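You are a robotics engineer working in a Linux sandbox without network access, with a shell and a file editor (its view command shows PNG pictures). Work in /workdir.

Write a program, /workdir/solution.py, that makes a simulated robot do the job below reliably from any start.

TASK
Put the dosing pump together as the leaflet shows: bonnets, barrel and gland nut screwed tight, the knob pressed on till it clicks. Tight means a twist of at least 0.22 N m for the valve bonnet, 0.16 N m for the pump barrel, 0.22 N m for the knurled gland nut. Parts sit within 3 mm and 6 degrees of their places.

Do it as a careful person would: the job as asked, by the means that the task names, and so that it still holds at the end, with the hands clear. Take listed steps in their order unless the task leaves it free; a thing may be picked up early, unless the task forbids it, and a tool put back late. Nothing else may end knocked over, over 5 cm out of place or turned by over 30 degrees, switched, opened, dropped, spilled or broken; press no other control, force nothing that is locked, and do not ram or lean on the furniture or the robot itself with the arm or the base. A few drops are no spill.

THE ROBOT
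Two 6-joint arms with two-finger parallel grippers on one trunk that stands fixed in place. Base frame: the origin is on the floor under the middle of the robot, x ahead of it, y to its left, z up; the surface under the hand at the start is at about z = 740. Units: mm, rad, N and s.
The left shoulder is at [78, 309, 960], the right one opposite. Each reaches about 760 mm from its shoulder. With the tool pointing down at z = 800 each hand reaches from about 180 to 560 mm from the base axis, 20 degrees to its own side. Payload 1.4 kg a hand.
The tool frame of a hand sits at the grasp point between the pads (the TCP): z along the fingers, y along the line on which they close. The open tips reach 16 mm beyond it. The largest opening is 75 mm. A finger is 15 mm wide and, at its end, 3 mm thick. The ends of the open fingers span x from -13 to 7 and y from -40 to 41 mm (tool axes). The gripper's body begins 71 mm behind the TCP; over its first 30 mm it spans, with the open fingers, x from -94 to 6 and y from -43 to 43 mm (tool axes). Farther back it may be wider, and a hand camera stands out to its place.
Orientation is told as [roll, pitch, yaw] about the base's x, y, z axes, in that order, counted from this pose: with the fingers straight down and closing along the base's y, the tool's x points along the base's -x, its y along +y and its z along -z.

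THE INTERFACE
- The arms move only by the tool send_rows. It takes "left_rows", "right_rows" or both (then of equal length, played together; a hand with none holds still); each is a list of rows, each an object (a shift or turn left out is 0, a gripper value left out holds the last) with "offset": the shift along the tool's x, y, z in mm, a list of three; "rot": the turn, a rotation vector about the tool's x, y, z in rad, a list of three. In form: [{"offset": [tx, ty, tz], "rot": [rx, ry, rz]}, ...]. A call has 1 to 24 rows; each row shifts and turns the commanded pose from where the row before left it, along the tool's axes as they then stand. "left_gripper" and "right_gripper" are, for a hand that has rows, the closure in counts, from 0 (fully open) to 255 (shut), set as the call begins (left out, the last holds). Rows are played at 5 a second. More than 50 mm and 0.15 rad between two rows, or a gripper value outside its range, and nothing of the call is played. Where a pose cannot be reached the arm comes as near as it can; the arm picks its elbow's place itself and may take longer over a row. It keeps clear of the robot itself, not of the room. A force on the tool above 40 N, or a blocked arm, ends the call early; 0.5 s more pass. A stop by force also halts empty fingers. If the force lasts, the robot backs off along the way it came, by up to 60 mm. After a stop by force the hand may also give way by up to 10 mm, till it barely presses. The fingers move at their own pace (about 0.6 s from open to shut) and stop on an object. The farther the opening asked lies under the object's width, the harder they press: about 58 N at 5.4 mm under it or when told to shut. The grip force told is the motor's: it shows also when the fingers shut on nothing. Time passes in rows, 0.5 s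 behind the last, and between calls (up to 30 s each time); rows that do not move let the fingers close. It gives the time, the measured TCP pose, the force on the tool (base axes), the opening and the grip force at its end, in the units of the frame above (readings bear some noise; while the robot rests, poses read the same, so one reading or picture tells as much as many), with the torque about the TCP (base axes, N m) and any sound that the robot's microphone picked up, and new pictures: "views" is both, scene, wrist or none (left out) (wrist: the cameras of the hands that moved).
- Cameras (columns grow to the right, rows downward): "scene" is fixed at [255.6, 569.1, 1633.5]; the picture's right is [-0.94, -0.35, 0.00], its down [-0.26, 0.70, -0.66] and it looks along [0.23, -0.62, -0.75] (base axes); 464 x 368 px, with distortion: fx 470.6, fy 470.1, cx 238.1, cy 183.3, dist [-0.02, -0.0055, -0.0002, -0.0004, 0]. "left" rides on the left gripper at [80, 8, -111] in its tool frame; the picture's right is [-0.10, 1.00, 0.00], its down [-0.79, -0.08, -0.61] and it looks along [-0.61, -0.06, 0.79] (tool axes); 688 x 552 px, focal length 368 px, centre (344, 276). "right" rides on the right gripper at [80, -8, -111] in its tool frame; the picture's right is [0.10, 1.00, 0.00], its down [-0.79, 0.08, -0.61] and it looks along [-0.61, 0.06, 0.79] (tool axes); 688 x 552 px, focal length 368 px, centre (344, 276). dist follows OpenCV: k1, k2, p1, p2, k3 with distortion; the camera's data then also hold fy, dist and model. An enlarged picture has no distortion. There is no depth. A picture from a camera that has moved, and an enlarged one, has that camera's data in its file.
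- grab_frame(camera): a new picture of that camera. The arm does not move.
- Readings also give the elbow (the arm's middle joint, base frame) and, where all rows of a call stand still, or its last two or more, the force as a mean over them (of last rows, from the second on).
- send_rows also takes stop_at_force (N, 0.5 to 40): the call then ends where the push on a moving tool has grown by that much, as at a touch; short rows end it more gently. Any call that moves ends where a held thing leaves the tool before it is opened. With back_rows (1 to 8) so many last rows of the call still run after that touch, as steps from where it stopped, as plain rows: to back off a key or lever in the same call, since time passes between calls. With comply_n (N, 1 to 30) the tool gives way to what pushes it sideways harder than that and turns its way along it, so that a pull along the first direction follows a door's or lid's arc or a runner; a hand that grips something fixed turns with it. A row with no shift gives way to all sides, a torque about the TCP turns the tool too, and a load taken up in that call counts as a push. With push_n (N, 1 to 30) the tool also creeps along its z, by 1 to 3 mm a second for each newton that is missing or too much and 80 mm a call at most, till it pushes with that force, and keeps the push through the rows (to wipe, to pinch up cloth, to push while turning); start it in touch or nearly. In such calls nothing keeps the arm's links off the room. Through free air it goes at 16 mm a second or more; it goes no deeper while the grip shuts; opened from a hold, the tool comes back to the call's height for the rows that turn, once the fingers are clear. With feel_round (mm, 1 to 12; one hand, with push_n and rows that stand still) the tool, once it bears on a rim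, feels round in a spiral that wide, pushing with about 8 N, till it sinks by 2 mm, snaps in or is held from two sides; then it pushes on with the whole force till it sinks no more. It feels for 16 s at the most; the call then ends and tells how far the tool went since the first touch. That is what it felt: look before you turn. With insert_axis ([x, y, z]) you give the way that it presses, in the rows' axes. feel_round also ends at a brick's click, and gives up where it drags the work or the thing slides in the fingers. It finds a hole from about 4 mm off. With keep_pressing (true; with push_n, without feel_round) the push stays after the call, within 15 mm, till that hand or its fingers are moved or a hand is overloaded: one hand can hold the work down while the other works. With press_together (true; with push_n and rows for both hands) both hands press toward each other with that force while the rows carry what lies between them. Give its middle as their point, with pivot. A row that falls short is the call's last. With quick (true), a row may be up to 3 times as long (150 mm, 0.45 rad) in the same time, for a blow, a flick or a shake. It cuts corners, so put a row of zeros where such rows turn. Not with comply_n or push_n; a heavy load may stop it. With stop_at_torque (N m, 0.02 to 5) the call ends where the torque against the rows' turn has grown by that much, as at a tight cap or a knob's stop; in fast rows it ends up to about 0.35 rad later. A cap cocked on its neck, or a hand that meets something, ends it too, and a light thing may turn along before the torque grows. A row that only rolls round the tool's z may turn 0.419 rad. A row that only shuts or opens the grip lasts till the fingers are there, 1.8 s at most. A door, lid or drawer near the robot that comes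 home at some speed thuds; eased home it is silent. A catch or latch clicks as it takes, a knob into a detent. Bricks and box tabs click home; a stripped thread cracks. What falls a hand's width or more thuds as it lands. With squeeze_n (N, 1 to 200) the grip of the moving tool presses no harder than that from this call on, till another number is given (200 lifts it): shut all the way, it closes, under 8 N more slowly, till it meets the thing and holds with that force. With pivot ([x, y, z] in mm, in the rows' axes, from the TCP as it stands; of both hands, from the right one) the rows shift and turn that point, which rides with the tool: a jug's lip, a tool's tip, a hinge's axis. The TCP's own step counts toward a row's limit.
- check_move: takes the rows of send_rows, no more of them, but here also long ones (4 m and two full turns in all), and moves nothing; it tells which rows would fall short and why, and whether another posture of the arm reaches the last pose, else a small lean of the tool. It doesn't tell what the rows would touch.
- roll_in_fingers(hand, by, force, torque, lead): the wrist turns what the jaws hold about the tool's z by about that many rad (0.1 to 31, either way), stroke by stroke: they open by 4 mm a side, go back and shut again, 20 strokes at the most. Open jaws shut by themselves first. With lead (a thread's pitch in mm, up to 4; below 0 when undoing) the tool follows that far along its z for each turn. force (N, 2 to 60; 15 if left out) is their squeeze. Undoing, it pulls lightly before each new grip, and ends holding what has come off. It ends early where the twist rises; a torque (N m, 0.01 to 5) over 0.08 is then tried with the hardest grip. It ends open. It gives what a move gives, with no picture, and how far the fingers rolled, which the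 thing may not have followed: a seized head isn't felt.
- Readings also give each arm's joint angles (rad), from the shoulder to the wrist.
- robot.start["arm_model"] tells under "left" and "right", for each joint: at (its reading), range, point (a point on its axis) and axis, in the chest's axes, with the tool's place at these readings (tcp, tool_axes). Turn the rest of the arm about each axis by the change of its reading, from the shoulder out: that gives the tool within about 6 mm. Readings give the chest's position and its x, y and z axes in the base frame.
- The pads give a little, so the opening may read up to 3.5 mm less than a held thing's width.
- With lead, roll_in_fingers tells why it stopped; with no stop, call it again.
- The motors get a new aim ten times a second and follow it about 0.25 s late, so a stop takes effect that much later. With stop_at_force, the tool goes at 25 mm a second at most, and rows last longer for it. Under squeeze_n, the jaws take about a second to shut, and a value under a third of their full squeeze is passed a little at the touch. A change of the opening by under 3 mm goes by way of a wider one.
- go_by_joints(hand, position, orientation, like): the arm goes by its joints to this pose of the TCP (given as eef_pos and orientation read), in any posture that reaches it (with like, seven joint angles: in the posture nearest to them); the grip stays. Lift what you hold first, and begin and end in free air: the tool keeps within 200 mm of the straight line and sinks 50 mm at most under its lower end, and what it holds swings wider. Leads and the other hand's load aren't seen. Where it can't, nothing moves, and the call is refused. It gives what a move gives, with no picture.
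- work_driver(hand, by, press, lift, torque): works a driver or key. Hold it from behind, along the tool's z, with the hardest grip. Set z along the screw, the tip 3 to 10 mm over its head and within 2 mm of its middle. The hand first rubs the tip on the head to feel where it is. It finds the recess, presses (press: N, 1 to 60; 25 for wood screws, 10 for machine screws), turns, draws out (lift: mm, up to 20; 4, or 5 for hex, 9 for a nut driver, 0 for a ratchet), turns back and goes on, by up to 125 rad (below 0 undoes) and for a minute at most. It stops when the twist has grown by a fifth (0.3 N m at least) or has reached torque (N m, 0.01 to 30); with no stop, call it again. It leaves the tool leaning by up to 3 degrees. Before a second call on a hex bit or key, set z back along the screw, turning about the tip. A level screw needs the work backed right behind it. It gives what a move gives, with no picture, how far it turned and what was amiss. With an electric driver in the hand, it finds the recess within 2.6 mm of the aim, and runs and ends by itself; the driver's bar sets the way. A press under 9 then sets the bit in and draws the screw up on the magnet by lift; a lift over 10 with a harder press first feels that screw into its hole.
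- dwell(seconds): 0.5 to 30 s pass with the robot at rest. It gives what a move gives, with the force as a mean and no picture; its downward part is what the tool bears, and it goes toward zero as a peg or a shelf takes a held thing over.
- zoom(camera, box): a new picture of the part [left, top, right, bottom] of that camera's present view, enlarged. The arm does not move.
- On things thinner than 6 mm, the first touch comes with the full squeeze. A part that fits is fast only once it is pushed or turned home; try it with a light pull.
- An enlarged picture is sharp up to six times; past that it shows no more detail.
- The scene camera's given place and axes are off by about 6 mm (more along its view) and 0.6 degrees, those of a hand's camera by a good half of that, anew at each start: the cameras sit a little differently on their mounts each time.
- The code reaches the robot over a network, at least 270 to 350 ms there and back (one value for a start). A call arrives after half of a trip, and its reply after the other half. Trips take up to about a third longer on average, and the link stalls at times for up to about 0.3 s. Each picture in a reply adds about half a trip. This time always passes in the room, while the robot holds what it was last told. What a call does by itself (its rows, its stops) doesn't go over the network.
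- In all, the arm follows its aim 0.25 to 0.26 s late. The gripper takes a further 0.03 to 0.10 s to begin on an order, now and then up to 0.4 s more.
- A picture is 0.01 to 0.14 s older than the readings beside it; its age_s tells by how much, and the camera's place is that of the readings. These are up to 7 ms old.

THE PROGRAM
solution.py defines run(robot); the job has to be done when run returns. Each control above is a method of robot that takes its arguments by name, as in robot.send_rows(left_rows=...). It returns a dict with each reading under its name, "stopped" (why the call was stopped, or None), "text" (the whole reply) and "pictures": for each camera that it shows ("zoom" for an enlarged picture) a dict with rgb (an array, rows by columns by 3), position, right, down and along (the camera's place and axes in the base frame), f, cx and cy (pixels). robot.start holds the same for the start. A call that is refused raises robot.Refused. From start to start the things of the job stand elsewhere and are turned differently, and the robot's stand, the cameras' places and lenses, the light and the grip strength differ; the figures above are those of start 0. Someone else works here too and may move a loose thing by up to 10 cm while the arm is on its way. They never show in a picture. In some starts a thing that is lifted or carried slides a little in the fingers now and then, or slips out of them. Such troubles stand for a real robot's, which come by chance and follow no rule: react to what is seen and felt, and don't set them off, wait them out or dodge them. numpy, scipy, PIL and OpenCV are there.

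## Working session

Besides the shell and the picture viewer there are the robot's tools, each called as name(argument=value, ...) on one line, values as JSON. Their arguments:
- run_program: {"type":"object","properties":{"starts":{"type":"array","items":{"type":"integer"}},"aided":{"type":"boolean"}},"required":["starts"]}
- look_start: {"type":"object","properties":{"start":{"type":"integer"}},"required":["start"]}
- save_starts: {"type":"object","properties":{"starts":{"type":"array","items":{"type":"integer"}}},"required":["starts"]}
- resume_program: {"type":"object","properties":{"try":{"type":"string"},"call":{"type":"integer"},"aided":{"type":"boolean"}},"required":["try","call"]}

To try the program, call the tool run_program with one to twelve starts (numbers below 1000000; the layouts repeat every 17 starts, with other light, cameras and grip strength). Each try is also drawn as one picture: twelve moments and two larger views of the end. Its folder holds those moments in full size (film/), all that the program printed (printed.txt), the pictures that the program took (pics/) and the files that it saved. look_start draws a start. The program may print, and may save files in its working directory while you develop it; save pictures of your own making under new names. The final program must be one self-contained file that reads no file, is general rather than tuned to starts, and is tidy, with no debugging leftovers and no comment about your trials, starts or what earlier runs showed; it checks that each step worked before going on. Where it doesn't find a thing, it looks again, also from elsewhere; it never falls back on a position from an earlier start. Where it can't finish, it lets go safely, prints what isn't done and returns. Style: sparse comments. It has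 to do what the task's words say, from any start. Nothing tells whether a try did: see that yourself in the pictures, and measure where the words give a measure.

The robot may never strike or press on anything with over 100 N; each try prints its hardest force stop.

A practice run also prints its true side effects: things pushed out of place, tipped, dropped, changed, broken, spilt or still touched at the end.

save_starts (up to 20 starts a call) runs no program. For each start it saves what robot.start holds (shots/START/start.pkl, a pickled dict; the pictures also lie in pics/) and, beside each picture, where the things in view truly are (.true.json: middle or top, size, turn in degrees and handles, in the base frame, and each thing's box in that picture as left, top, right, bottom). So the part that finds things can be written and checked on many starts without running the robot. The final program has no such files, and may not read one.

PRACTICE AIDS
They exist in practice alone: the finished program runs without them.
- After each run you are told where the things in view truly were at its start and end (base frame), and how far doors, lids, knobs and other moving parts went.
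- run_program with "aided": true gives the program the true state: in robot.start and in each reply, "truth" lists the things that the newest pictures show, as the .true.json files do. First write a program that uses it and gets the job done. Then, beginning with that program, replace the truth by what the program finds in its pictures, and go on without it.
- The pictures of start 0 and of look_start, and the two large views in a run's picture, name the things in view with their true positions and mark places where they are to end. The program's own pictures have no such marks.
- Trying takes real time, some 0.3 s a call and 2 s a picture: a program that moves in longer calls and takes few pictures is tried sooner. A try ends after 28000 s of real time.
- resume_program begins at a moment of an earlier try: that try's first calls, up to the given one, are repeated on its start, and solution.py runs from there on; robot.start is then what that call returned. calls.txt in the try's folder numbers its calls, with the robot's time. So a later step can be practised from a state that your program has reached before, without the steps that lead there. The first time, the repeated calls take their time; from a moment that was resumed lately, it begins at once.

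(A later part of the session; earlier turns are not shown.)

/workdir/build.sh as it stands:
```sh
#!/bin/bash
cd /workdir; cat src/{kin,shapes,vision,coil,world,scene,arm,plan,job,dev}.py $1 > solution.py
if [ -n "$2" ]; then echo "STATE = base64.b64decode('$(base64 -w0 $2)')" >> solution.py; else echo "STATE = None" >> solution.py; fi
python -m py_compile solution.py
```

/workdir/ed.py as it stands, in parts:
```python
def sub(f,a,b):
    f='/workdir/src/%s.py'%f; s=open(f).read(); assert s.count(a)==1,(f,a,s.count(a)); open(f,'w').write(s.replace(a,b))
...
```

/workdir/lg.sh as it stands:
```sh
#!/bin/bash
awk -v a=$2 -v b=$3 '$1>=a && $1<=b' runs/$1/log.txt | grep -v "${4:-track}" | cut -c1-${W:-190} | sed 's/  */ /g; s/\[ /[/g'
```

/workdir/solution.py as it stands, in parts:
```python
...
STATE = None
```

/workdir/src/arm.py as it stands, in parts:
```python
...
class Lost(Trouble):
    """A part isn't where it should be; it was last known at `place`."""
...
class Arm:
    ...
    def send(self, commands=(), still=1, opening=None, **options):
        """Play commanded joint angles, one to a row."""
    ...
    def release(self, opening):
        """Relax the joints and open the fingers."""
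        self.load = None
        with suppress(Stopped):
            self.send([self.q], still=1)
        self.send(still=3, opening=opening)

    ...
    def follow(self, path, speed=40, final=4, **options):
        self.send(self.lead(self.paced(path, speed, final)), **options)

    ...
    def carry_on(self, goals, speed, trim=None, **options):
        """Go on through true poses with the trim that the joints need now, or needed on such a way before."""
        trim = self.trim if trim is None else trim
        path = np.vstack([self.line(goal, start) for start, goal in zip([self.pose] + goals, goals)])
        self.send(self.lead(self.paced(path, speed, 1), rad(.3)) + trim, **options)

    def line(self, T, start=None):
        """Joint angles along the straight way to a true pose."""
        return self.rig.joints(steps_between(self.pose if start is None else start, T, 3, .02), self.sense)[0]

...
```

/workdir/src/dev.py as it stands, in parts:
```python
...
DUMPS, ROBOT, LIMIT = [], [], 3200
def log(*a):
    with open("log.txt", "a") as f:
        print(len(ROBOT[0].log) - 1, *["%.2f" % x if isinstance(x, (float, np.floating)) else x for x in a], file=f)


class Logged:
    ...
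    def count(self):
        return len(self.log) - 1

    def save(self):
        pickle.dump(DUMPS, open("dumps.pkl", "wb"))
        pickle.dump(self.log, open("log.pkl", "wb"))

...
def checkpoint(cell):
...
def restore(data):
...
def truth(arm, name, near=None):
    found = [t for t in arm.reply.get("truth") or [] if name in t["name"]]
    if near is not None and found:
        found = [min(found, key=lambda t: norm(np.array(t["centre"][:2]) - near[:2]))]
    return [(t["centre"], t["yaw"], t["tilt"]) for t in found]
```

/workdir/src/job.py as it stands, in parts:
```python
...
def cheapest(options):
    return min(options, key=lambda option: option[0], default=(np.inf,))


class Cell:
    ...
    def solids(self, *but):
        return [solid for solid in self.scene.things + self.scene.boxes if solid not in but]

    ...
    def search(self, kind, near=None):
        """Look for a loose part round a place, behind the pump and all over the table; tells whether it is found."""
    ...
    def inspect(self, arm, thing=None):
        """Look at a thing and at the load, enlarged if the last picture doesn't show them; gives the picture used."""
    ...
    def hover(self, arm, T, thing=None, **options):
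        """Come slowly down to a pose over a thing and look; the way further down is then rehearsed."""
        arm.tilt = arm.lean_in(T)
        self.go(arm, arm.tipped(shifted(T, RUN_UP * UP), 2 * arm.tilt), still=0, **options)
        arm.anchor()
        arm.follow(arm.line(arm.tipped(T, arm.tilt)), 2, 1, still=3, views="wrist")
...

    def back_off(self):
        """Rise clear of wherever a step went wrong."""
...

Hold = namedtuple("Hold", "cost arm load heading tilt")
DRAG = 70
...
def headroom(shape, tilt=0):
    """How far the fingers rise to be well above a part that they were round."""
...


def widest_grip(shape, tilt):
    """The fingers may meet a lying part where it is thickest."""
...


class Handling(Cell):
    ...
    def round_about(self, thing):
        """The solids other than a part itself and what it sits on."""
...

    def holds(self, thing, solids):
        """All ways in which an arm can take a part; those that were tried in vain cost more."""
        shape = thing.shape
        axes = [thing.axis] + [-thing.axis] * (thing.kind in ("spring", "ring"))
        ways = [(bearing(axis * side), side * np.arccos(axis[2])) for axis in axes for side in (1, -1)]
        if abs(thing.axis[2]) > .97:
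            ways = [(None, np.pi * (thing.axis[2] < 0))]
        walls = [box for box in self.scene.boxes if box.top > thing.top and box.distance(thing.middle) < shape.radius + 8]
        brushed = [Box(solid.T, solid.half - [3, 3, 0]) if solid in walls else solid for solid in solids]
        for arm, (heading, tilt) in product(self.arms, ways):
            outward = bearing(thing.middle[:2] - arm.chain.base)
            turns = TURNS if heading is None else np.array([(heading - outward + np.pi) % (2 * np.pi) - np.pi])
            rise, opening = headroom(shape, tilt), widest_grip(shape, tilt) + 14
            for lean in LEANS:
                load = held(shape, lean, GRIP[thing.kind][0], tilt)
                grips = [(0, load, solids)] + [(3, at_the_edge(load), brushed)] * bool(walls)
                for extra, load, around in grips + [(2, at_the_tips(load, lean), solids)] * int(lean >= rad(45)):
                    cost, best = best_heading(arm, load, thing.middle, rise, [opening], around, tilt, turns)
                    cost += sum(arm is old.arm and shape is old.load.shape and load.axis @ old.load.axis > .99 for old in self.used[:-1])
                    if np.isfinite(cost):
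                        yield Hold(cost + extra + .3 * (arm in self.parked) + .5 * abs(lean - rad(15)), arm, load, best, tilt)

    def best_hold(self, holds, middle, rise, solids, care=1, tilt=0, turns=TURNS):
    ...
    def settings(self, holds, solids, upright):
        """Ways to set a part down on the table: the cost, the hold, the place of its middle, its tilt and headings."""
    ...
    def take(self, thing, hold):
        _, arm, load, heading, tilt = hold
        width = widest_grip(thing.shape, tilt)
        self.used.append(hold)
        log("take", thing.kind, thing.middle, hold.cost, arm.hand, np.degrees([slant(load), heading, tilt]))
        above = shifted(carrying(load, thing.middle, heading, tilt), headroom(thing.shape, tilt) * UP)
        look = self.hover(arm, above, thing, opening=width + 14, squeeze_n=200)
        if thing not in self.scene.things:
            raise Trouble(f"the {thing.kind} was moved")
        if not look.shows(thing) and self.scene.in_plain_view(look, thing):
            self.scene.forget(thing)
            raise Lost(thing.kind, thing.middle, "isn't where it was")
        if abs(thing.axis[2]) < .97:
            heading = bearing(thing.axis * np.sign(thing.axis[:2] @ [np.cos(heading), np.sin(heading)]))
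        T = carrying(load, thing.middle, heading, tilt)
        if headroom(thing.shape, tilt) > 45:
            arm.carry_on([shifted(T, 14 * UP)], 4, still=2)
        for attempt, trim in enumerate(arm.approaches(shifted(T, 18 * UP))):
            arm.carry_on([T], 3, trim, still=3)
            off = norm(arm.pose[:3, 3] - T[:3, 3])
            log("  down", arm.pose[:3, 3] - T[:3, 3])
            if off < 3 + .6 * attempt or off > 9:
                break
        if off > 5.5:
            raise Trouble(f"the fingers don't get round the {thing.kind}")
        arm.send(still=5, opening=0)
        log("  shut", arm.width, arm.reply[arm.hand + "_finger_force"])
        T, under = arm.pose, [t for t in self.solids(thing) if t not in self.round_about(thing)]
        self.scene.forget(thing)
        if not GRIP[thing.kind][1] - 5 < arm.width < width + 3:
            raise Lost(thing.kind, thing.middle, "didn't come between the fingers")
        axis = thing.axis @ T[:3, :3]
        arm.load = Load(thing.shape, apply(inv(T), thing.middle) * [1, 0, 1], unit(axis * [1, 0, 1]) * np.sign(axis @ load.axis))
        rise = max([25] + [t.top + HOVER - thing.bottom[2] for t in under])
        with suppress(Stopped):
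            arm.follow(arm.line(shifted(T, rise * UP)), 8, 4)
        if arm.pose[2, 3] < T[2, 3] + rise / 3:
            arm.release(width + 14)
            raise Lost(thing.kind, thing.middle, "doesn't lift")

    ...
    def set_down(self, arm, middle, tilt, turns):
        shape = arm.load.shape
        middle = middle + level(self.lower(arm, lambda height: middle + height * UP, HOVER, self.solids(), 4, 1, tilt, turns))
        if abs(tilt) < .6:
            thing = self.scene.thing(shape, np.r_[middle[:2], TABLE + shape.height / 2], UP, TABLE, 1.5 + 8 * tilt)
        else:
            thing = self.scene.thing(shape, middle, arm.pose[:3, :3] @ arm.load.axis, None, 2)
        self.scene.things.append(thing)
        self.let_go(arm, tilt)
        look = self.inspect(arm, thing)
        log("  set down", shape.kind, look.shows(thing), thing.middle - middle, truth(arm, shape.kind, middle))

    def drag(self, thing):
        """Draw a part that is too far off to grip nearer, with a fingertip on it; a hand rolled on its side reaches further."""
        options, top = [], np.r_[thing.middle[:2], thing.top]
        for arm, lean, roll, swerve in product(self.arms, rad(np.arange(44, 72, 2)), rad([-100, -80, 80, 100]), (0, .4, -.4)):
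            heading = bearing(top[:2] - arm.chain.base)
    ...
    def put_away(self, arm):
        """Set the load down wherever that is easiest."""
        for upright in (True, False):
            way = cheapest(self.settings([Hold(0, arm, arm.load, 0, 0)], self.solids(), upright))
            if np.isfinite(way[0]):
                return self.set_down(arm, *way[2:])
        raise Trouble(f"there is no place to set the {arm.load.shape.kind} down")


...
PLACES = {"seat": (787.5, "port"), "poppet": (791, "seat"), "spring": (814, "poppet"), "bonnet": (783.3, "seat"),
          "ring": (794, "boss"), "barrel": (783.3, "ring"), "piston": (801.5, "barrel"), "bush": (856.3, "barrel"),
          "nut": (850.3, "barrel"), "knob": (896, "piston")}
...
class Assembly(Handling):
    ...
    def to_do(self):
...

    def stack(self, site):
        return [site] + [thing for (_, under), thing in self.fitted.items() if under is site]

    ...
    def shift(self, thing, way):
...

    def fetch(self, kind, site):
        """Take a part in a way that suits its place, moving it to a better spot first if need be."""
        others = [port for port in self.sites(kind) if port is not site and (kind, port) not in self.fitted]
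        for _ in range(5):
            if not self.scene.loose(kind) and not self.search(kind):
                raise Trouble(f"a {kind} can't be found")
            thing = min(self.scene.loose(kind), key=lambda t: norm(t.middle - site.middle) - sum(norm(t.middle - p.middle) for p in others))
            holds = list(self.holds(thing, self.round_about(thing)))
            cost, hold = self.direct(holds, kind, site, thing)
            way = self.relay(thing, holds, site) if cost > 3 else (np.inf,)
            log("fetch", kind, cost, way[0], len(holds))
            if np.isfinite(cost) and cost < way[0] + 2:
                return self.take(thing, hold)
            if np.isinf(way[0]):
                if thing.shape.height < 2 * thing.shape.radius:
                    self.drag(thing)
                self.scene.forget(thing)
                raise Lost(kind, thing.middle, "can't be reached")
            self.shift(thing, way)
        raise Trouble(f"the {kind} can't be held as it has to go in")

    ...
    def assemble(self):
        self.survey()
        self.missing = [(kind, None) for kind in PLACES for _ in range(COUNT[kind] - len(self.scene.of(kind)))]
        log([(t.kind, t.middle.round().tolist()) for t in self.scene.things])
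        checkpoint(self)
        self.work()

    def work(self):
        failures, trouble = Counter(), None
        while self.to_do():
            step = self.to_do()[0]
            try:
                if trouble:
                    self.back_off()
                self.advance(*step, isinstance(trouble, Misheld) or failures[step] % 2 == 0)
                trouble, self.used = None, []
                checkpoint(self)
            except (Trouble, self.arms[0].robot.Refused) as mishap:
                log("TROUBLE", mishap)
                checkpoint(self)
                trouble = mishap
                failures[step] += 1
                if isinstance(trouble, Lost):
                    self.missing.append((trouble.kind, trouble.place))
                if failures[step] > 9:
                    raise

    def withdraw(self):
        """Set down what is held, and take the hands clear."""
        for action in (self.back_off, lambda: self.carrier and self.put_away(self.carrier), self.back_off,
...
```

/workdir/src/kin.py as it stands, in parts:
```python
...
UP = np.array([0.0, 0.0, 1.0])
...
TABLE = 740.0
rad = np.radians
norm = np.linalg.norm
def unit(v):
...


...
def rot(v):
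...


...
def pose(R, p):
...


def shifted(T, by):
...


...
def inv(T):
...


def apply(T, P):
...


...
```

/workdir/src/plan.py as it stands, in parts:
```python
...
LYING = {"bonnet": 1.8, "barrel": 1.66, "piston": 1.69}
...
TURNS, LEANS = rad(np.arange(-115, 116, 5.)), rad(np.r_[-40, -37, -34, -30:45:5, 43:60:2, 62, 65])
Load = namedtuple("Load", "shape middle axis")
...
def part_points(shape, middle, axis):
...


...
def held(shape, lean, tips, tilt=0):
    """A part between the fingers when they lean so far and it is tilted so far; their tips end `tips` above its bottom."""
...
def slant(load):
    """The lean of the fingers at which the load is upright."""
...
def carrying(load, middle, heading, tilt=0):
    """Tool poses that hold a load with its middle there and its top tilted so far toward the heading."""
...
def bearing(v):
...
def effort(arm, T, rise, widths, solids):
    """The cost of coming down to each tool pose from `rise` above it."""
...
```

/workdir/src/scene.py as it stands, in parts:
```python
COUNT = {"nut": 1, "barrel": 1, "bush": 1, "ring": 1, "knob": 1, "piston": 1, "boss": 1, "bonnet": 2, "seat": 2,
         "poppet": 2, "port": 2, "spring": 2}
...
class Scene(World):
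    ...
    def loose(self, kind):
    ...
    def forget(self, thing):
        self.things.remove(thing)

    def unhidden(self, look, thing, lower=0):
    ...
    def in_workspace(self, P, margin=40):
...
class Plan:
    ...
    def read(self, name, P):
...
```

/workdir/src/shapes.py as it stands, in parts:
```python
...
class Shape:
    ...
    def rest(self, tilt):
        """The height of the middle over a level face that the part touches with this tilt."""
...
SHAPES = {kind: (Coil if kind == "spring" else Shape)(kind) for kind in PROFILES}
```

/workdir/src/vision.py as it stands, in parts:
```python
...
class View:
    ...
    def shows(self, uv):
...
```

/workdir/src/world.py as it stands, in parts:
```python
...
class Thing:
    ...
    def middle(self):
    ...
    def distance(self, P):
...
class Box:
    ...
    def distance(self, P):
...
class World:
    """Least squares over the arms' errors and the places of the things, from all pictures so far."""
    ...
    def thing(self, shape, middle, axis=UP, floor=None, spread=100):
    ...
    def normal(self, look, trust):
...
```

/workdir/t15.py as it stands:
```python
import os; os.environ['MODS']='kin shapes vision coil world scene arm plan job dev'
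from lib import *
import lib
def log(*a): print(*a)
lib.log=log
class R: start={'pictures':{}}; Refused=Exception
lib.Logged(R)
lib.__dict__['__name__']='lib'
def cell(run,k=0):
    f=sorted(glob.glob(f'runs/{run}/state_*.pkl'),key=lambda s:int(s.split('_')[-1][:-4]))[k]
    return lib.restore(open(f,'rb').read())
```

```bash
cd /workdir && export OMP_NUM_THREADS=1 && cat > t18.py <<'E'
exec(open('t15.py').read())
import sys,time
rng=np.random.default_rng(0)
def samples(run,n):
    fs=sorted(glob.glob(f'runs/{run}/state_*.pkl'),key=lambda s:int(s.split('_')[-1][:-4]))
    for f in fs:
        c=lib.restore(open(f,'rb').read())
        if not c.to_do(): continue
        kind,site=c.to_do()[0]
        if kind not in('bonnet','barrel','piston','poppet','spring','knob') or not c.scene.loose(kind): continue
        th=min(c.scene.loose(kind),key=lambda t:norm(t.middle-site.middle))
        c.scene.forget(th); k=0
        while k<n:
            p=th.middle+rng.random()*(site.middle-th.middle)+np.r_[rng.normal(0,55,2),0]
            tilt=LYING.get(kind,np.pi/2); a=rng.random()*2*np.pi
            p[2]=TABLE+th.shape.rest(tilt); ax=rot(a*UP)@[np.sin(tilt),0,np.cos(tilt)]
            P=part_points(th.shape,p,ax)
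            if min(s.distance(P).min() for s in c.solids())<0 or not c.scene.in_workspace(p,0): continue
            k+=1
            yield c,Thing(World(),th.shape,p,ax,None,1),site
if __name__=='__main__' or True:
  if sys.argv[0].endswith('t18.py'):
    out=Counter()
    for run in sys.argv[1:]:
        for c,t,site in samples(run,8):
            ok=next(c.holds(t,c.solids()),None) is not None
            res='ok'
            if not ok:
                res='none'
                for sk in (15,-15,30,-30,45,-45,60,-60,90):
                    t2=Thing(World(),t.shape,t.middle,rot(rad(sk)*UP)@t.axis,None,1)
                    if next(c.holds(t2,c.solids()),None) is not None: res='skew%d'%abs(sk); break
                print(run,t.kind,t.middle.round(),round(np.degrees(bearing(t.axis))),res,flush=True)
            out[t.kind,res]+=1
    print(sorted(out.items()))
E
(timeout 500 python t18.py 032_start52 032_start42 > v/mc1.txt 2>&1 &) ; timeout 500 python t18.py 032_start47 032_start54 > v/mc2.txt 2>&1; sleep 5; cat v/mc1.txt v/mc2.txt
```

```text
032_start52 poppet [547.  64. 749.] 140 skew15
032_start52 poppet [537.  50. 749.] 54 skew15
032_start52 poppet [613. -17. 749.] 19 skew90
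032_start52 poppet [563.  41. 749.] -98 skew15
032_start52 poppet [567. -14. 749.] -166 skew30
032_start52 poppet [567.  -9. 749.] 6 skew90
032_start52 poppet [455. -96. 749.] -149 skew15
032_start52 spring [545. -24. 747.] 66 skew15
032_start52 bonnet [631.  44. 758.] 50 skew60
032_start52 bonnet [582.  32. 758.] 44 skew15
032_start52 bonnet [546.  54. 758.] -109 skew45
032_start52 bonnet [662.  17. 758.] -149 skew90
032_start52 bonnet [609. -27. 758.] -115 skew45
032_start52 bonnet [584.  28. 758.] -149 skew15
032_start52 bonnet [619.  90. 758.] -149 skew90
032_start52 bonnet [609.  19. 758.] 56 skew45
032_start52 bonnet [568.  40. 758.] 133 skew15
032_start52 piston [616. -30. 752.] 138 skew30
032_start52 piston [607. -80. 752.] 93 skew15
032_start52 piston [602.  27. 752.] 53 skew15
032_start52 piston [642.  15. 752.] -36 skew15
032_start52 piston [548. -76. 752.] 83 skew15
032_start42 poppet [545. -25. 749.] 75 skew15
032_start42 spring [587.  65. 747.] -115 skew15
032_start42 spring [524.  -8. 747.] 5 skew45
032_start42 spring [625. -11. 747.] -143 skew30
032_start42 bonnet [ 550. -186.  758.] 110 skew30
032_start42 bonnet [ 672. -102.  758.] -24 skew30
032_start42 bonnet [558. -76. 758.] -66 skew15
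032_start42 bonnet [ 675. -166.  758.] -48 skew15
032_start42 bonnet [593.  35. 758.] -91 skew15
[(('barrel', 'ok'), 8), (('bonnet', 'ok'), 18), (('bonnet', 'skew15'), 6), (('bonnet', 'skew30'), 2), (('bonnet', 'skew45'), 3), (('bonnet', 'skew60'), 1), (('bonnet', 'skew90'), 2), (('knob', 'ok'), 8), (('piston', 'ok'), 3), (('piston', 'skew15'), 4), (('piston', 'skew30'), 1), (('poppet', 'ok'), 24), (('poppet', 'skew15'), 5), (('poppet', 'skew30'), 1), (('poppet', 'skew90'), 2), (('spring', 'ok'), 28), (('spring', 'skew15'), 2), (('spring', 'skew30'), 1), (('spring', 'skew45'), 1)]
032_start47 poppet [682.  34. 749.] 86 none
032_start47 poppet [572. -95. 749.] 54 skew15
032_start47 poppet [586.  16. 749.] -98 skew90
032_start47 poppet [725. 263. 749.] -15 none
032_start47 poppet [722. 259. 749.] 99 skew45
032_start47 poppet [577. 186. 749.] -43 skew30
032_start47 spring [636.  83. 747.] 66 skew45
032_start47 spring [641. 189. 747.] 171 skew30
032_start47 spring [635. 138. 747.] 44 none
032_start47 spring [629. 228. 747.] -89 skew15
032_start47 spring [597. 151. 747.] -109 skew30
032_start47 bonnet [593.  77. 758.] 93 skew60
032_start47 piston [595.  -0. 752.] -88 none
032_start47 piston [505. -97. 752.] 170 skew15
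032_start47 knob [596.  54. 753.] -74 none
032_start47 knob [687.  92. 753.] -50 skew15
032_start47 knob [665. 128. 753.] 99 skew30
032_start47 knob [601. 133. 753.] 72 skew30
032_start47 knob [628. 110. 753.] 48 skew60
032_start47 knob [635. 119. 753.] 72 skew45
032_start47 knob [631.  22. 753.] -29 skew45
032_start54 poppet [356.  20. 749.] 86 skew15
032_start54 poppet [ 582. -103.  749.] -57 skew15
032_start54 bonnet [624. -23. 758.] -114 skew15
032_start54 bonnet [716.  30. 758.] -92 skew60
032_start54 bonnet [599. -10. 758.] -7 skew30
032_start54 bonnet [588.  21. 758.] 4 skew15
032_start54 bonnet [575. -46. 758.] -131 skew15
032_start54 bonnet [599.  85. 758.] -138 skew15
032_start54 piston [630. -30. 752.] -74 skew15
032_start54 piston [732. -23. 752.] -25 none
032_start54 piston [688.  27. 752.] -98 skew45
032_start54 piston [722. -34. 752.] -78 skew60
032_start54 piston [859.  12. 752.] 38 none
032_start54 piston [568. -39. 752.] 118 none
032_start54 piston [590. -63. 752.] -86 skew15
032_start54 piston [653.  23. 752.] 50 skew90
[(('barrel', 'ok'), 16), (('bonnet', 'ok'), 25), (('bonnet', 'skew15'), 4), (('bonnet', 'skew30'), 1), (('bonnet', 'skew60'), 2), (('knob', 'none'), 1), (('knob', 'ok'), 9), (('knob', 'skew15'), 1), (('knob', 'skew30'), 2), (('knob', 'skew45'), 2), (('knob', 'skew60'), 1), (('piston', 'none'), 4), (('piston', 'ok'), 6), (('piston', 'skew15'), 3), (('piston', 'skew45'), 1), (('piston', 'skew60'), 1), (('piston', 'skew90'), 1), (('poppet', 'none'), 2), (('poppet', 'ok'), 24), (('poppet', 'skew15'), 3), (('poppet', 'skew30'), 1), (('poppet', 'skew45'), 1), (('poppet', 'skew90'), 1), (('spring', 'none'), 1), (('spring', 'ok'), 27), (('spring', 'skew15'), 1), (('spring', 'skew30'), 2), (('spring', 'skew45'), 1)]
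```

```bash
cd /workdir && cp -r src bak/src_ctx10 && cat ed.py && cat > e8.py <<'E'
from ed import *
sub('job','''Hold = namedtuple("Hold", "cost arm load heading tilt")''','''Hold = namedtuple("Hold", "cost arm load heading tilt opening")''')
sub('job','''yield Hold(cost + extra + .3 * (arm in self.parked) + .5 * abs(lean - rad(15)), arm, load, best, tilt)
''','''yield Hold(cost + extra + .3 * (arm in self.parked) + .5 * abs(lean - rad(15)), arm, load, best, tilt, opening)

    def holds_askew(self, thing):
        """Ways to take a lying part that the jaws can't meet squarely; they swing it round as they close."""
        shape, solids, tilt = thing.shape, self.solids(), np.arccos(thing.axis[2])
        for arm, side, lean, opening in product(self.arms, (1, -1), LEANS[LEANS >= 0], (45, 60, 75)):
            load = held(shape, lean, shape.height / 2 - 8, side * tilt)
            skews = rad(np.arange(-90, 91, 6.))
            headings = bearing(side * thing.axis) + skews
            cost = effort(arm, carrying(load, thing.middle, headings, side * tilt), headroom(shape, tilt), [opening], solids)
            cost += 4 * np.abs(skews)
            if np.isfinite(cost.min()):
                yield Hold(cost.min(), arm, load, headings[cost.argmin()], side * tilt, opening)
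''')
sub('job','''        _, arm, load, heading, tilt = hold
        width = widest_grip(thing.shape, tilt)
''','''        (_, arm, load, heading, tilt, opening), axis = hold, thing.axis
''')
sub('job','''look = self.hover(arm, above, thing, opening=width + 14, squeeze_n=200)''','''look = self.hover(arm, above, thing, opening=opening, squeeze_n=200)''')
sub('job','''            heading = bearing(thing.axis * np.sign(thing.axis[:2] @ [np.cos(heading), np.sin(heading)]))
''','''            heading += bearing(thing.axis) - bearing(axis)
''')
sub('job','''        T, under = arm.pose, [t for t in self.solids(thing) if t not in self.round_about(thing)]
''','''        axis, T, under = T[:3, :3] @ load.axis, arm.pose, [t for t in self.solids(thing) if t not in self.round_about(thing)]
''')
sub('job','''< arm.width < width + 3:''','''< arm.width < opening - 11:''')
sub('job','''        axis = thing.axis @ T[:3, :3]
        arm.load = Load(thing.shape, apply(inv(T), thing.middle) * [1, 0, 1], unit(axis * [1, 0, 1]) * np.sign(axis @ load.axis))
''','''        arm.load = Load(thing.shape, apply(inv(T), thing.middle) * [1, 0, 1], unit(axis @ T[:3, :3] * [1, 0, 1]))
''')
sub('job','''            arm.release(width + 14)
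            raise Lost(thing.kind, thing.middle, "doesn't lift")''','''            arm.release(opening)
            raise Lost(thing.kind, thing.middle, "doesn't lift")''')
sub('job','''Hold(0, arm, arm.load, 0, 0)''','''Hold(0, arm, arm.load, 0, 0, 0)''')
E
python e8.py && cat > t19.py <<'E'
exec(open('t15.py').read())
import time
c=lib.restore(open('runs/032_start42/state_206.pkl','rb').read())
th=Thing(World(),SHAPES['bonnet'],np.array([620.3,12.17,756.2]),unit(np.array([.89,.39,-.24])),None,1)
c.scene.things.append(th)
t=time.time(); hs=sorted(c.holds_askew(th),key=lambda h:h.cost); print(time.time()-t,len(hs))
for h in hs[:10]: print(round(h.cost,2),h.arm.hand,np.degrees([slant(h.load),h.heading,h.tilt]),h.opening,h.load.middle)
E
OMP_NUM_THREADS=1 python t19.py; sed -n 1,80p ex18.py
```

```text
def sub(f,a,b):
    f='/workdir/src/%s.py'%f; s=open(f).read(); assert s.count(a)==1,(f,a,s.count(a)); open(f,'w').write(s.replace(a,b))
def between(f,a,b,new):
    f='/workdir/src/%s.py'%f; s=open(f).read(); assert s.count(a)==1,(f,a,s.count(a)); i=s.index(a); j=s.index(b,i+1) if b else len(s); open(f,'w').write(s[:i]+new+s[j:])
def drop(c, thing, rng):
    hold = cheapest(c.holds(thing, c.round_about(thing)))
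    if np.isinf(hold[0]):
        return None
    p, arm = thing.middle.copy(), hold.arm
    c.take(thing, hold)
    place = np.r_[(p + rng.uniform(.1, .5) * (c.scene.pump[:3, 3] - p))[:2], arm.pose[2, 3] + rng.uniform(15, 70)]
    T = arm.rig.tool(raised(arm, arm.q, place[2], 0))
    c.go(arm, T, still=0)
    T = shifted(T, level(place - T[:3, 3]) * min(1, 60 / norm(level(place - T[:3, 3]))))
    T[:3, :3] = rot(rng.normal(0, .15, 3)) @ T[:3, :3]
    path = route(arm, T, c.solids(), round(arm.width))
    arm.load = None
    arm.follow(path, 20, 10, opening=75, still=4)
    return arm.pose[:3, 3]


def scatter(c, rng):
    c.survey()
    for kind in rng.permutation(["spring", "seat", "poppet", "ring", "bush", "knob", "piston", "nut", "bonnet", "barrel"]):
        kind = str(kind)
        if not c.scene.loose(kind):
            continue
        thing, *others = sorted(c.scene.loose(kind), key=lambda t: t.middle[0])
        try:
            c.back_off()
            place = drop(c, thing, rng)
        except Trouble as t:
            log("TROUBLE before", t); continue
        if place is None:
            continue
        log("DROPPED", kind, place)
        for t in others:
            t.loose = False
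        c.missing, c.used = [(kind, place)], []
        for attempt in range(3):
            try:
                c.back_off()
                if c.carrier:
                    c.put_away(c.carrier)
                if c.missing and not c.search(*c.missing.pop()):
                    log("RESULT", kind, "not found"); break
                checkpoint(c)
                c.fetch(kind, c.sites(kind)[0])
                c.put_away(c.carrier)
                log("RESULT", kind, "ok", attempt, truth(c.arms[0], kind), truth(c.arms[1], kind)); break
            except Trouble as t:
                log("TROUBLE", t)
                if isinstance(t, Lost):
                    c.missing.append((t.kind, t.place))
        else:
            log("RESULT", kind, "failed")
            for arm in c.arms:
                if arm.load is not None:
                    arm.load = None; arm.send(still=4, opening=75)
        for t in others:
            t.loose = True


def run(robot):
    full = any("piston" in t["name"] and norm(np.array(t["centre"][:2]) - [690, -287]) < 25 for t in robot.start["truth"])
    robot = Logged(robot); t0 = time.time()
    try:
        c = restore(STATE) if STATE else Assembly(robot)
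        try:
            c.assemble() if full else scatter(c, np.random.default_rng(int(robot.start["left_eef_pos"][0] * 10)))
        except Trouble as trouble:
            log("GIVE UP", trouble)
        c.withdraw()
        print("left:", [k for k, _ in c.to_do()])
    except Exception:
        log(traceback.format_exc())
        print(traceback.format_exc()[-100:])
    finally:
        log("CPU", time.process_time(), time.time() - t0, __import__("resource").getrusage(0).ru_maxrss // 1000)
        robot.save()Traceback (most recent call last):
  File "/workdir/t19.py", line 3, in <module>
    c=lib.restore(open('runs/032_start42/state_206.pkl','rb').read())
  File "src/dev.py", line 77, in restore
    cell, n, start, pictures = U(io.BytesIO(zlib.decompress(data))).load()
                               ~~~~~~~~~~~~~~~~~~~~~~~~~~~~~~~~~~~~~~~~~^^
TypeError: Hold.__new__() missing 1 required positional argument: 'opening'
```

```bash
cd /workdir && echo 'Hold.__new__.__defaults__ = (0,)' >> src/dev.py && OMP_NUM_THREADS=1 python t19.py
```

```text
5.612121105194092 16
2.61 right [152.87   5.66 103.87] 75 [-0.19  0.    9.37]
2.71 left [152.87   5.66 103.87] 75 [-0.19  0.    9.37]
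2.75 right [150.87   5.66 103.87] 75 [-0.2   0.    9.37]
2.82 left [150.87   5.66 103.87] 75 [-0.2   0.    9.37]
2.97 right [154.87   5.66 103.87] 75 [-0.18  0.    9.38]
3.09 left [154.87   5.66 103.87] 75 [-0.18  0.    9.38]
3.18 right [148.87   5.66 103.87] 75 [-0.22  0.    9.36]
3.2 left [148.87   5.66 103.87] 75 [-0.22  0.    9.36]
3.72 left [146.87  -0.34 103.87] 75 [-0.23  0.    9.35]
3.8 right [146.87   5.66 103.87] 75 [-0.23  0.    9.35]
```

```bash
cd /workdir && cat > e9.py <<'E'
from ed import *
sub('job','''            holds = list(self.holds(thing, self.round_about(thing)))
''','''            holds = list(self.holds(thing, self.round_about(thing))) or list(self.holds_askew(thing))
''')
sub('job','''    def holds_askew(self, thing):
        """Ways to take a lying part that the jaws can't meet squarely; they swing it round as they close."""
        shape, solids, tilt = thing.shape, self.solids(), np.arccos(thing.axis[2])
        for arm, side, lean, opening in product(self.arms, (1, -1), LEANS[LEANS >= 0], (45, 60, 75)):
            load = held(shape, lean, shape.height / 2 - 8, side * tilt)
            skews = rad(np.arange(-90, 91, 6.))
''','''    def holds_askew(self, thing, skews=rad(np.arange(-90, 91, 6.))):
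        """Ways to take a lying part that the jaws can't meet squarely; they swing it round as they close."""
        shape, solids, tilt = thing.shape, self.solids(), np.arccos(thing.axis[2])
        for arm, side, lean, opening in product(self.arms if np.sin(tilt) > .5 else [], (1, -1), LEANS[LEANS >= 0], (45, 60, 75)):
            load = held(shape, lean, shape.height / 2 - 8, side * tilt)
''')
sub('job','''        log("  shut", arm.width, arm.reply[arm.hand + "_finger_force"])
        axis''','''        log("  shut", arm.width, arm.reply[arm.hand + "_finger_force"])
        axis''')
E
python e9.py; cat > ex19.py <<'E'
def lay(c, kind):
    thing = min(c.scene.loose(kind), key=lambda t: t.middle[0])
    if abs(thing.axis[2]) < .9:
        return thing
    holds = list(c.holds(thing, c.round_about(thing)))
    way = cheapest(w for w in c.settings(holds, c.solids(thing), False) if abs(w[3]) > 1)
    c.shift(thing, way)
    return c.scene.things[-1]


def trial(c, kind, skew):
    thing = lay(c, kind)
    hold = cheapest(c.holds_askew(thing, rad([skew, -skew])))
    if np.isinf(hold[0]):
        return log("RESULT no hold", kind, skew)
    arm = hold.arm
    log("ASKEW", kind, skew, np.degrees([bearing(thing.axis), hold.heading]), hold.opening)
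    c.take(thing, hold)
    arm.send(still=3, views="wrist")
    look = c.inspect(arm)
    log("RESULT", kind, skew, arm.width, look.shows_load, truth(arm, kind, arm.pose[:3, 3]), ROBOT[0].count())
    c.set_down(arm, np.r_[thing.middle[:2], TABLE + thing.shape.rest(hold.tilt)], hold.tilt, TURNS)


def run(robot):
    robot = Logged(robot); t0 = time.time()
    try:
        c = restore(STATE)
        c.search(*c.missing.pop())
        for attempt in range(3):
            try:
                c.back_off()
                while c.missing:
                    c.search(*c.missing.pop())
                c.fetch("bonnet", c.to_do()[0][1])
                c.put_away(c.carrier)
                break
            except Trouble as t:
                log("TROUBLE", t)
                if isinstance(t, Lost):
                    c.missing.append((t.kind, t.place))
        for kind, skew in [("bonnet", 30), ("bonnet", 50), ("knob", 25), ("knob", 45), ("knob", 70), ("piston", 25), ("piston", 50), ("barrel", 24)]:
            try:
                c.back_off()
                if c.carrier:
                    c.put_away(c.carrier)
                while c.missing:
                    c.search(*c.missing.pop())
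                trial(c, kind, skew)
            except Trouble as t:
                log("TROUBLE", t)
                if isinstance(t, Lost):
                    c.missing.append((t.kind, t.place))
    except Exception:
        log(traceback.format_exc())
        print(traceback.format_exc()[-100:])
    finally:
        log("CPU", time.process_time(), time.time() - t0)
        robot.save()
E
./build.sh ex19.py runs/032_start42/state_206.pkl
```

```text
(no output)
```

resume_program(try="032_start42", call=206, aided=true)

```text
start 42: the program ran to its end; ended at 764 s after 0 calls; force stops 0; side effects: none; picture: runs/033_start42/film.png
truly, at the start (base frame, mm): valve seat middle [371.0, -62.0, 748.0], turned 82.0 degrees; poppet middle [428.0, -111.0, 755.0], turned -179.0 degrees; valve spring middle [592.0, 32.0, 747.0], turned -90.0 degrees; valve seat middle [384.0, 243.0, 748.0], turned 175.0 degrees; poppet middle [567.0, -123.0, 755.0], turned 2.0 degrees; valve spring middle [330.0, -13.0, 748.0], turned -76.0 degrees; seal ring middle [308.0, -126.0, 744.0], turned 69.0 degrees; piston middle [509.0, -408.0, 792.0], turned -82.0 degrees; guide bush middle [405.0, -321.0, 748.0], turned -83.0 degrees; valve bonnet middle [620.0, 87.0, 775.0], turned 58.0 degrees; valve bonnet middle [616.0, -147.0, 775.0], turned -81.0 degrees; pump barrel middle [296.0, -277.0, 780.0], turned -164.0 degrees; knurled gland nut middle [440.0, -574.0, 752.0], turned 70.0 degrees; rod knob middle [489.0, -342.0, 751.0], turned 132.0 degrees
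truly, at the end (base frame, mm): valve seat middle [484.0, -228.0, 796.0], turned 53.0 degrees; poppet middle [486.0, -73.0, 806.0], turned -153.0 degrees; valve spring middle [486.0, -74.0, 822.0], turned -177.0 degrees; valve seat middle [486.0, -72.0, 796.0], turned 145.0 degrees; valve spring middle [485.0, -227.0, 822.0], turned -112.0 degrees; seal ring middle [308.0, -126.0, 744.0], turned 69.0 degrees; piston middle [509.0, -408.0, 792.0], turned -82.0 degrees; guide bush middle [405.0, -321.0, 748.0], turned -83.0 degrees; valve bonnet middle [645.0, -23.0, 758.0], turned -150.0 degrees; valve bonnet middle [485.0, -228.0, 818.0], turned -90.0 degrees; pump barrel middle [296.0, -277.0, 780.0], turned -164.0 degrees; knurled gland nut middle [440.0, -574.0, 752.0], turned 70.0 degrees; rod knob middle [489.0, -342.0, 751.0], turned 132.0 degrees; leaflet middle [793.0, -39.0, 873.0], turned -84.0 degrees
in run
    c.search(*c.missing.pop())
              ~~~~~~~~~~~~~^^
IndexError: pop from empty list
```

```bash
cd /workdir && sed -i 's/^        c.search(\*c.missing.pop())$/        c.search("bonnet", np.array([620., 0, 760]))/' ex19.py && grep -n "c.search" ex19.py && ./build.sh ex19.py runs/032_start42/state_206.pkl
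```

```text
29:        c.search("bonnet", np.array([620., 0, 760]))
34:                    c.search(*c.missing.pop())
48:                    c.search(*c.missing.pop())
```

resume_program(try="032_start42", call=206, aided=true)

```text
start 42: the program ran to its end; ended at 1552 s after 228 calls; force stops 0; side effects: none; picture: runs/034_start42/film.png
truly, at the start (base frame, mm): valve seat middle [371.0, -62.0, 748.0], turned 82.0 degrees; poppet middle [428.0, -111.0, 755.0], turned -179.0 degrees; valve spring middle [592.0, 32.0, 747.0], turned -90.0 degrees; valve seat middle [384.0, 243.0, 748.0], turned 175.0 degrees; poppet middle [567.0, -123.0, 755.0], turned 2.0 degrees; valve spring middle [330.0, -13.0, 748.0], turned -76.0 degrees; seal ring middle [308.0, -126.0, 744.0], turned 69.0 degrees; piston middle [509.0, -408.0, 792.0], turned -82.0 degrees; guide bush middle [405.0, -321.0, 748.0], turned -83.0 degrees; valve bonnet middle [620.0, 87.0, 775.0], turned 58.0 degrees; valve bonnet middle [616.0, -147.0, 775.0], turned -81.0 degrees; pump barrel middle [296.0, -277.0, 780.0], turned -164.0 degrees; knurled gland nut middle [440.0, -574.0, 752.0], turned 70.0 degrees; rod knob middle [489.0, -342.0, 751.0], turned 132.0 degrees
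truly, at the end (base frame, mm): piston middle [307.0, -378.0, 752.0], turned -107.0 degrees; guide bush middle [405.0, -321.0, 748.0], turned -83.0 degrees; pump barrel middle [290.0, -262.0, 780.0], turned -164.0 degrees; knurled gland nut middle [440.0, -574.0, 752.0], turned 70.0 degrees; rod knob middle [366.0, -200.0, 753.0], turned 69.0 degrees
```

```bash
cd /workdir && grep "TROUBLE\|RESULT\|ASKEW\|SLID\|SEARCH\|FOUND\|CPU\|take\|shut\|fetch\|set down\|Error" runs/034_start42/log.txt | cut -c1-220
```

```text
206 SEARCH bonnet [620.   0. 760.]
213 FOUND bonnet [645.32 -18.1  756.22] [ 0.53 -0.82 -0.24] [([645.0, -23.0, 758.0], -150.0, 104)]
214 fetch bonnet inf 15.63 1
214 take bonnet [645.32 -18.1  756.22] 7.67 left [152.69 -57.24 103.69]
224   shut 40.00 56.60
234   set down bonnet False [0. 0. 0.] [([334.0, -29.0, 758.0], -144.0, 104)]
234 fetch bonnet 7.17 4.51 70
234 take bonnet [325.78 -31.71 757.6 ] 1.00 right [ 77.92 -51.33 102.92]
241   shut 27.80 56.70
252   set down bonnet False [ 0.    0.   -4.69] [([317.0, -42.0, 775.0], -54.0, 0)]
252 fetch bonnet 0.05 inf 74
252 take bonnet [327.26 -27.7  774.55] 0.04 right [20.   45.58  0.  ]
259   shut 28.20 57.00
268   set down bonnet True [-0.24 -0.33  0.04] [([325.0, -34.0, 775.0], -53.0, 0)]
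269 take bonnet [325.02 -30.88 774.59] 2.13 right [62.   45.48  0.  ]
276   shut 28.10 56.90
286   set down bonnet True [-3.55 -2.99  2.37] [([309.0, 41.0, 758.0], -142.0, 104)]
286 ASKEW bonnet 30 [-49.08 -19.08] 75
286 take bonnet [307.41  43.55 759.97] 2.34 right [103.57 -19.08 103.57]
291   shut 27.80 56.80
293    SLID
293 RESULT bonnet 30 27.80 True [([299.0, 42.0, 777.0], -112.0, 103)] 293
301   set down bonnet True [-7.1  -0.72  3.43] [([301.0, 41.0, 758.0], -15.0, 104)]
302 RESULT no hold bonnet 50
303 take knob [ 491.03 -338.92  750.62] 0.76 right [53.   -0.14  0.  ]
309   shut 24.90 57.10
319   set down knob True [-3.71 -0.36  0.7 ] [([364.0, -199.0, 753.0], 173.0, 90)]
319 ASKEW knob 25 [ 83.75 108.75] 75
319 take knob [ 365.36 -196.59  753.5 ] 1.99 right [ 89.85 108.75  89.85]
324   shut 29.70 57.30
327 RESULT knob 25 29.70 False [([360.0, -201.0, 775.0], 172.0, 92)] 327
337   set down knob False [0. 0. 0.] [([365.0, -202.0, 753.0], 94.0, 90)]
338 ASKEW knob 45 [28.81 73.81] 75
338 take knob [ 365.61 -196.4   752.83] 3.43 right [90.23 73.81 90.23]
349   shut 30.60 56.80
352 RESULT knob 45 30.60 False [([361.0, -203.0, 776.0], 91.0, 92)] 352
362   set down knob False [0. 0. 0.] [([366.0, -200.0, 753.0], 69.0, 90)]
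363 ASKEW knob 70 [28.39 98.39] 60
363 take knob [ 366.76 -199.56  752.83] 5.17 right [90.29 98.39 90.29]
368 TROUBLE the knob isn't where it was
369 SEARCH knob [ 366.76 -199.56  752.83]
374 FOUND knob [ 367.15 -197.47  753.38] [ 0.94 -0.35 -0.03] [([366.0, -200.0, 753.0], 69.0, 90)]
374 take piston [ 511.56 -405.11  792.13] 0.44 right [ 65.   -13.08   0.  ]
380   shut 10.80 56.80
389   set down piston True [-0.3  -1.04  0.66] [([307.0, -378.0, 752.0], -110.0, 96)]
389 ASKEW piston 25 [-16.41   8.59] 75
389 take piston [ 309.25 -376.03  752.47] 2.05 right [96.53  8.59 96.53]
394   shut 10.90 56.70
396 RESULT piston 25 10.90 True [([305.0, -378.0, 776.0], -86.0, 96)] 396
404   set down piston True [-0.85 -1.71  0.16] [([307.0, -379.0, 752.0], -113.0, 96)]
405 ASKEW piston 50 [-16.34 -66.34] 75
405 take piston [ 309.28 -377.6   752.12] 4.72 right [ 96.6  -66.34  96.6 ]
411   shut 11.10 57.10
413 RESULT piston 50 11.10 True [([306.0, -379.0, 775.0], -156.0, 97)] 413
421   set down piston True [-0.08  1.52  0.57] [([307.0, -378.0, 752.0], -107.0, 96)]
422 take barrel [ 297.13 -275.14  780.93] 0.71 left [ 62.  -67.6   0. ]
431   shut 39.30 57.10
434 TROUBLE the barrel doesn't lift
434 CPU 191.65 978.44
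```

```bash
cd /workdir && W=220 ./lg.sh 034_start42 422 436 "track"; grep -h "set down" runs/03[0-2]_*/log.txt | awk '{print $4,$5}' | sort | uniq -c; grep "set down.*False" runs/03[0-2]_*/log.txt | cut -c1-170; grep "doesn't lift" runs/0*/log.txt
```

```text
422 take barrel [297.13 -275.14 780.93] 0.71 left [62. -67.6 0. ]
430 down [-0.02 1.42 -1.87]
431 shut 39.30 57.10
434 TROUBLE the barrel doesn't lift
434 CPU 191.65 978.44
      4 barrel True
      1 bonnet False
      4 bonnet True
      3 bush True
      4 knob True
      3 nut True
      1 piston False
      6 piston True
      3 poppet True
      3 ring True
      4 seat True
      4 spring True
runs/031_start35/log.txt:169   set down bonnet False [ 0.    0.   -4.69] [([295.0, -52.0, 775.0], 148.0, 0)]
runs/031_start50/log.txt:465   set down piston False [0. 0. 0.] [([320.0, 134.0, 792.0], -155.0, 0)]
runs/034_start42/log.txt:434 TROUBLE the barrel doesn't lift
```

```bash
cd /workdir && export OMP_NUM_THREADS=1 && python - <<'E'
import pickle,numpy as np
L=pickle.load(open('runs/034_start42/log.pkl','rb'))
for i in range(428,435):
    n,kw,r=L[i]
    print(i,n,len(kw.get('left_rows',[])),kw.get('left_gripper'),r.get('left_eef_pos'),r.get('left_orientation'),r.get('left_ft_force'),r.get('stopped'),r.get('left_joint angles'))
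    print('   ',[ (t['centre'],t['tilt']) for t in r.get('truth') or [] if 'barrel' in t['name']], [l for l in r.get('text','').split('\n') if 'reach' in l or 'heard' in l or 'short' in l])
print(np.sum([r.get('offset',[0,0,0]) for r in L[432][1]['left_rows']],0), L[432][1]['left_rows'])
E
```

```text
428 send_rows 16 None [292.2, -273.5, 854.2] [0.206, -1.047, -1.396] [0.1, -1.5, 1.1] None [1.203, 0.826, 0.0, 1.522, -0.267, 1.607, -0.096]
    [([296.0, -277.0, 780.0], 0)] []
429 send_rows 16 None [296.5, -273.8, 814.8] [0.102, -1.101, -1.307] [-0.3, -0.3, 1.5] None [1.182, 0.916, 0.0, 1.573, -0.452, 1.559, -0.058]
    [([296.0, -277.0, 780.0], 0)] []
430 send_rows 12 None [295.6, -272.6, 797.4] [0.075, -1.093, -1.277] [-0.6, 1.0, 1.1] None [1.182, 0.955, 0.0, 1.573, -0.48, 1.56, -0.044]
    [([296.0, -277.0, 780.0], 0)] []
431 send_rows 5 255 [295.4, -272.8, 797.4] [0.07, -1.094, -1.272] [-0.4, 1.2, 2.7] None [1.182, 0.956, 0.0, 1.573, -0.482, 1.559, -0.042]
    [([296.0, -277.0, 780.0], 0)] []
432 send_rows 7 None [292.7, -265.1, 805.3] [0.059, -1.046, -1.264] [0.4, -1.5, -3.8] None [1.18, 0.911, 0.0, 1.578, -0.394, 1.557, -0.042]
    [([293.0, -268.0, 785.0], 3)] []
433 send_rows 2 None [290.7, -262.1, 800.2] [0.057, -1.024, -1.264] [-0.9, -0.2, 0.1] None [1.182, 0.913, 0.0, 1.578, -0.375, 1.557, -0.044]
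    [([291.0, -265.0, 782.0], 4)] []
434 send_rows 3 71 [290.9, -262.9, 801.1] [0.057, -1.028, -1.266] [-0.3, -0.1, 1.3] None [1.182, 0.913, 0.0, 1.578, -0.38, 1.557, -0.044]
    [([290.0, -262.0, 780.0], 0)] []
[-53.11612264   1.48930691 -20.9180827 ] [{'offset': [-34.74876744633298, 1.1655307321409794, -10.157709774840306], 'rot': [0.0008020996010096588, -0.04602793579201909, -0.002143351914708814]}, {'offset': [0.7486154967042467, -0.08285551018366277, -1.790554306433516], 'rot': [0.00019305530623978112, 0.006129283948380092, -8.823383170194024e-05]}, {'offset': [-2.439889516203266, 0.040495163641281806, -1.7080111094176083], 'rot': [6.848016525611639e-06, 0.0012503206857977418, -2.676251305971506e-05]}, {'offset': [-6.068943757973784, 0.12256398463611617, -3.160966699399969], 'rot': [-6.060296667103282e-05, 4.768155472437323e-05, -1.533653536364101e-05]}, {'offset': [-5.5767066756988015, 0.11743683975709018, -2.7008702483909097], 'rot': [-6.837340293277808e-05, -0.0005452348927549258, -3.842702705136145e-06]}, {'offset': [-5.030430740459224, 0.12613570021957798, -1.3999705628363444], 'rot': [-0.00013929098738507784, -0.003504500505441498, 4.564130852070899e-05]}, {}]
```

```bash
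cd /workdir && cat > e10.py <<'E'
from ed import *
sub('job','''            arm.follow(arm.line(shifted(T, rise * UP)), 8, 4)
        if arm.pose[2, 3] < T[2, 3] + rise / 3:''','''            arm.follow(arm.line(shifted(T, rise * UP)), 8, 4)
            if arm.pose[2, 3] < T[2, 3] + rise / 2:
                arm.carry_on([shifted(T, rise * UP)], 8, still=2)
        if arm.pose[2, 3] < T[2, 3] + rise / 3:''')
sub('job','''truth(arm, shape.kind, middle))

''','''truth(arm, shape.kind, middle))
        if thing.axis is not UP and not look.shows(thing):
            self.scene.forget(thing)
            raise Lost(shape.kind, middle, "doesn't lie as it was set down")

''')
sub('job','''    def holds_askew(self, thing, skews=rad(np.arange(-90, 91, 6.))):
        """Ways to take a lying part that the jaws can't meet squarely; they swing it round as they close."""
        shape, solids, tilt = thing.shape, self.solids(), np.arccos(thing.axis[2])
        for arm, side, lean, opening in product(self.arms if np.sin(tilt) > .5 else [], (1, -1), LEANS[LEANS >= 0], (45, 60, 75)):
            load = held(shape, lean, shape.height / 2 - 8, side * tilt)
            headings = bearing(side * thing.axis) + skews
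            cost = effort(arm, carrying(load, thing.middle, headings, side * tilt), headroom(shape, tilt), [opening], solids)
            cost += 4 * np.abs(skews)
''','''    def holds_askew(self, thing):
        """Ways to take a lying part that the jaws can't meet squarely; they swing it round as they close."""
        shape, tilt, skews = thing.shape, np.arccos(thing.axis[2]), rad(np.arange(-90, 91, 6.))
        for arm, side, lean, opening in product(self.arms, (1, -1), LEANS[LEANS >= 0], (45, 60, 75)):
            load, headings = held(shape, lean, shape.height / 2 - 8, side * tilt), bearing(side * thing.axis) + skews
            T = carrying(load, thing.middle, headings, side * tilt)
            cost = effort(arm, T, headroom(shape, tilt), [opening], self.solids()) + 4 * np.abs(skews)
''')
sub('job','''            holds = list(self.holds(thing, self.round_about(thing))) or list(self.holds_askew(thing))
''','''            holds = list(self.holds(thing, self.round_about(thing)))
            if not holds and abs(thing.axis[2]) < .87:
                holds = list(self.holds_askew(thing))
''')
sub('job','''        (_, arm, load, heading, tilt, opening), axis = hold, thing.axis
        self.used.append(hold)
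''','''        _, arm, load, heading, tilt, opening = hold
        skew = heading - bearing(thing.axis)
        self.used.append(hold)
''')
sub('job','''            heading += bearing(thing.axis) - bearing(axis)
''','''            heading = bearing(thing.axis) + skew
''')
sub('job','''        axis, T, under = T[:3, :3] @ load.axis, arm.pose, [t for t in self.solids(thing) if t not in self.round_about(thing)]
''','''        axis, T = T[:3, :3] @ load.axis, arm.pose
        under = [t for t in self.solids(thing) if t not in self.round_about(thing)]
''')
sub('scene','''        self.things.remove(thing)
''','''        self.things = [other for other in self.things if other is not thing]
''')
sub('job','''    def stack(self, site):''','''    def unfinished(self):
        done = Counter(kind for kind, _ in self.done)
        return [kind for kind in PLACES for _ in range(COUNT[kind] - done[kind])]

    def stack(self, site):''')
sub('job','''                checkpoint(self)
                trouble = mishap
                failures[step] += 1
                if isinstance(trouble, Lost):
                    self.missing.append((trouble.kind, trouble.place))
                if failures[step] > 9:
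                    raise
''','''                trouble = mishap
                failures[step] += 1
                if isinstance(trouble, Lost):
                    self.missing.append((trouble.kind, trouble.place))
                checkpoint(self)
                if failures[step] > 9:
                    raise
                print(f"Trying again: {trouble}.")
''')
E
python e10.py; grep -n "\.things\b.*\(append\|remove\)\|for .* in self.scene.things\|for .* in self.things" src/*.py | cut -c1-170
```

```text
src/dev.py:44:                      things=[(t.kind, t.middle.copy(), t.axis, t in seen) for t in self.scene.things], wobble=look.wobble))
src/job.py:28:        return [solid for solid in self.scene.things + self.scene.boxes if solid not in but]
src/job.py:101:            if sight.score > LEAST["spring"] and all(norm(apply(C, sight.middle) - t.middle) > 10 for t in self.scene.things):
src/job.py:116:            self.scene.things.append(spring)
src/job.py:188:        for thing in [] if strained else [t for t in self.scene.things if t.loose and t.axis is UP and t.kind != "spring"]:
src/job.py:197:                self.scene.things.append(thing)
src/job.py:298:        return self.solids(*[t for t in self.scene.things if t is thing or not t.loose and norm(level(t.middle - thing.middle)) < 10])
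src/job.py:469:        self.scene.things.append(thing)
src/job.py:628:        self.scene.things.append(thing)
src/job.py:793:        log([(t.kind, t.middle.round().tolist()) for t in self.scene.things])
src/scene.py:20:        return [thing for thing in self.things if thing.kind == kind]
src/scene.py:26:        self.things = [other for other in self.things if other is not thing]
src/scene.py:33:        for solid in self.things + self.boxes:
src/scene.py:118:        self.things.append(thing)
src/scene.py:173:                self.things.append(self.thing(sight.shape, apply(look.camera, sight.middle), UP, floor_of(sight.shape.kind)))
src/scene.py:194:            look.sights = [(thing, sight) for thing, sight in look.sights if thing in self.things]
src/scene.py:210:                self.things.append(self.thing(SHAPES[kind], np.r_[p, DECK + SHAPES[kind].height / 2], UP, DECK, 3))
src/scene.py:212:            apart = all(norm((thing.middle - t.middle)[:2]) > .8 * (thing.shape.radius + t.shape.radius) for t in self.things)
src/scene.py:214:                self.things.append(thing)
src/scene.py:260:        return all(norm(np.cross(ray, t.middle - place)) > .8 * t.shape.radius for t in self.things if t.loose or t.shape is shape)
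src/scene.py:299:                if all(thing.distance(ray).min() > 3 for thing in self.things) and all(norm(ray - s, axis=1).min() > 7 for s in self.screws):
```

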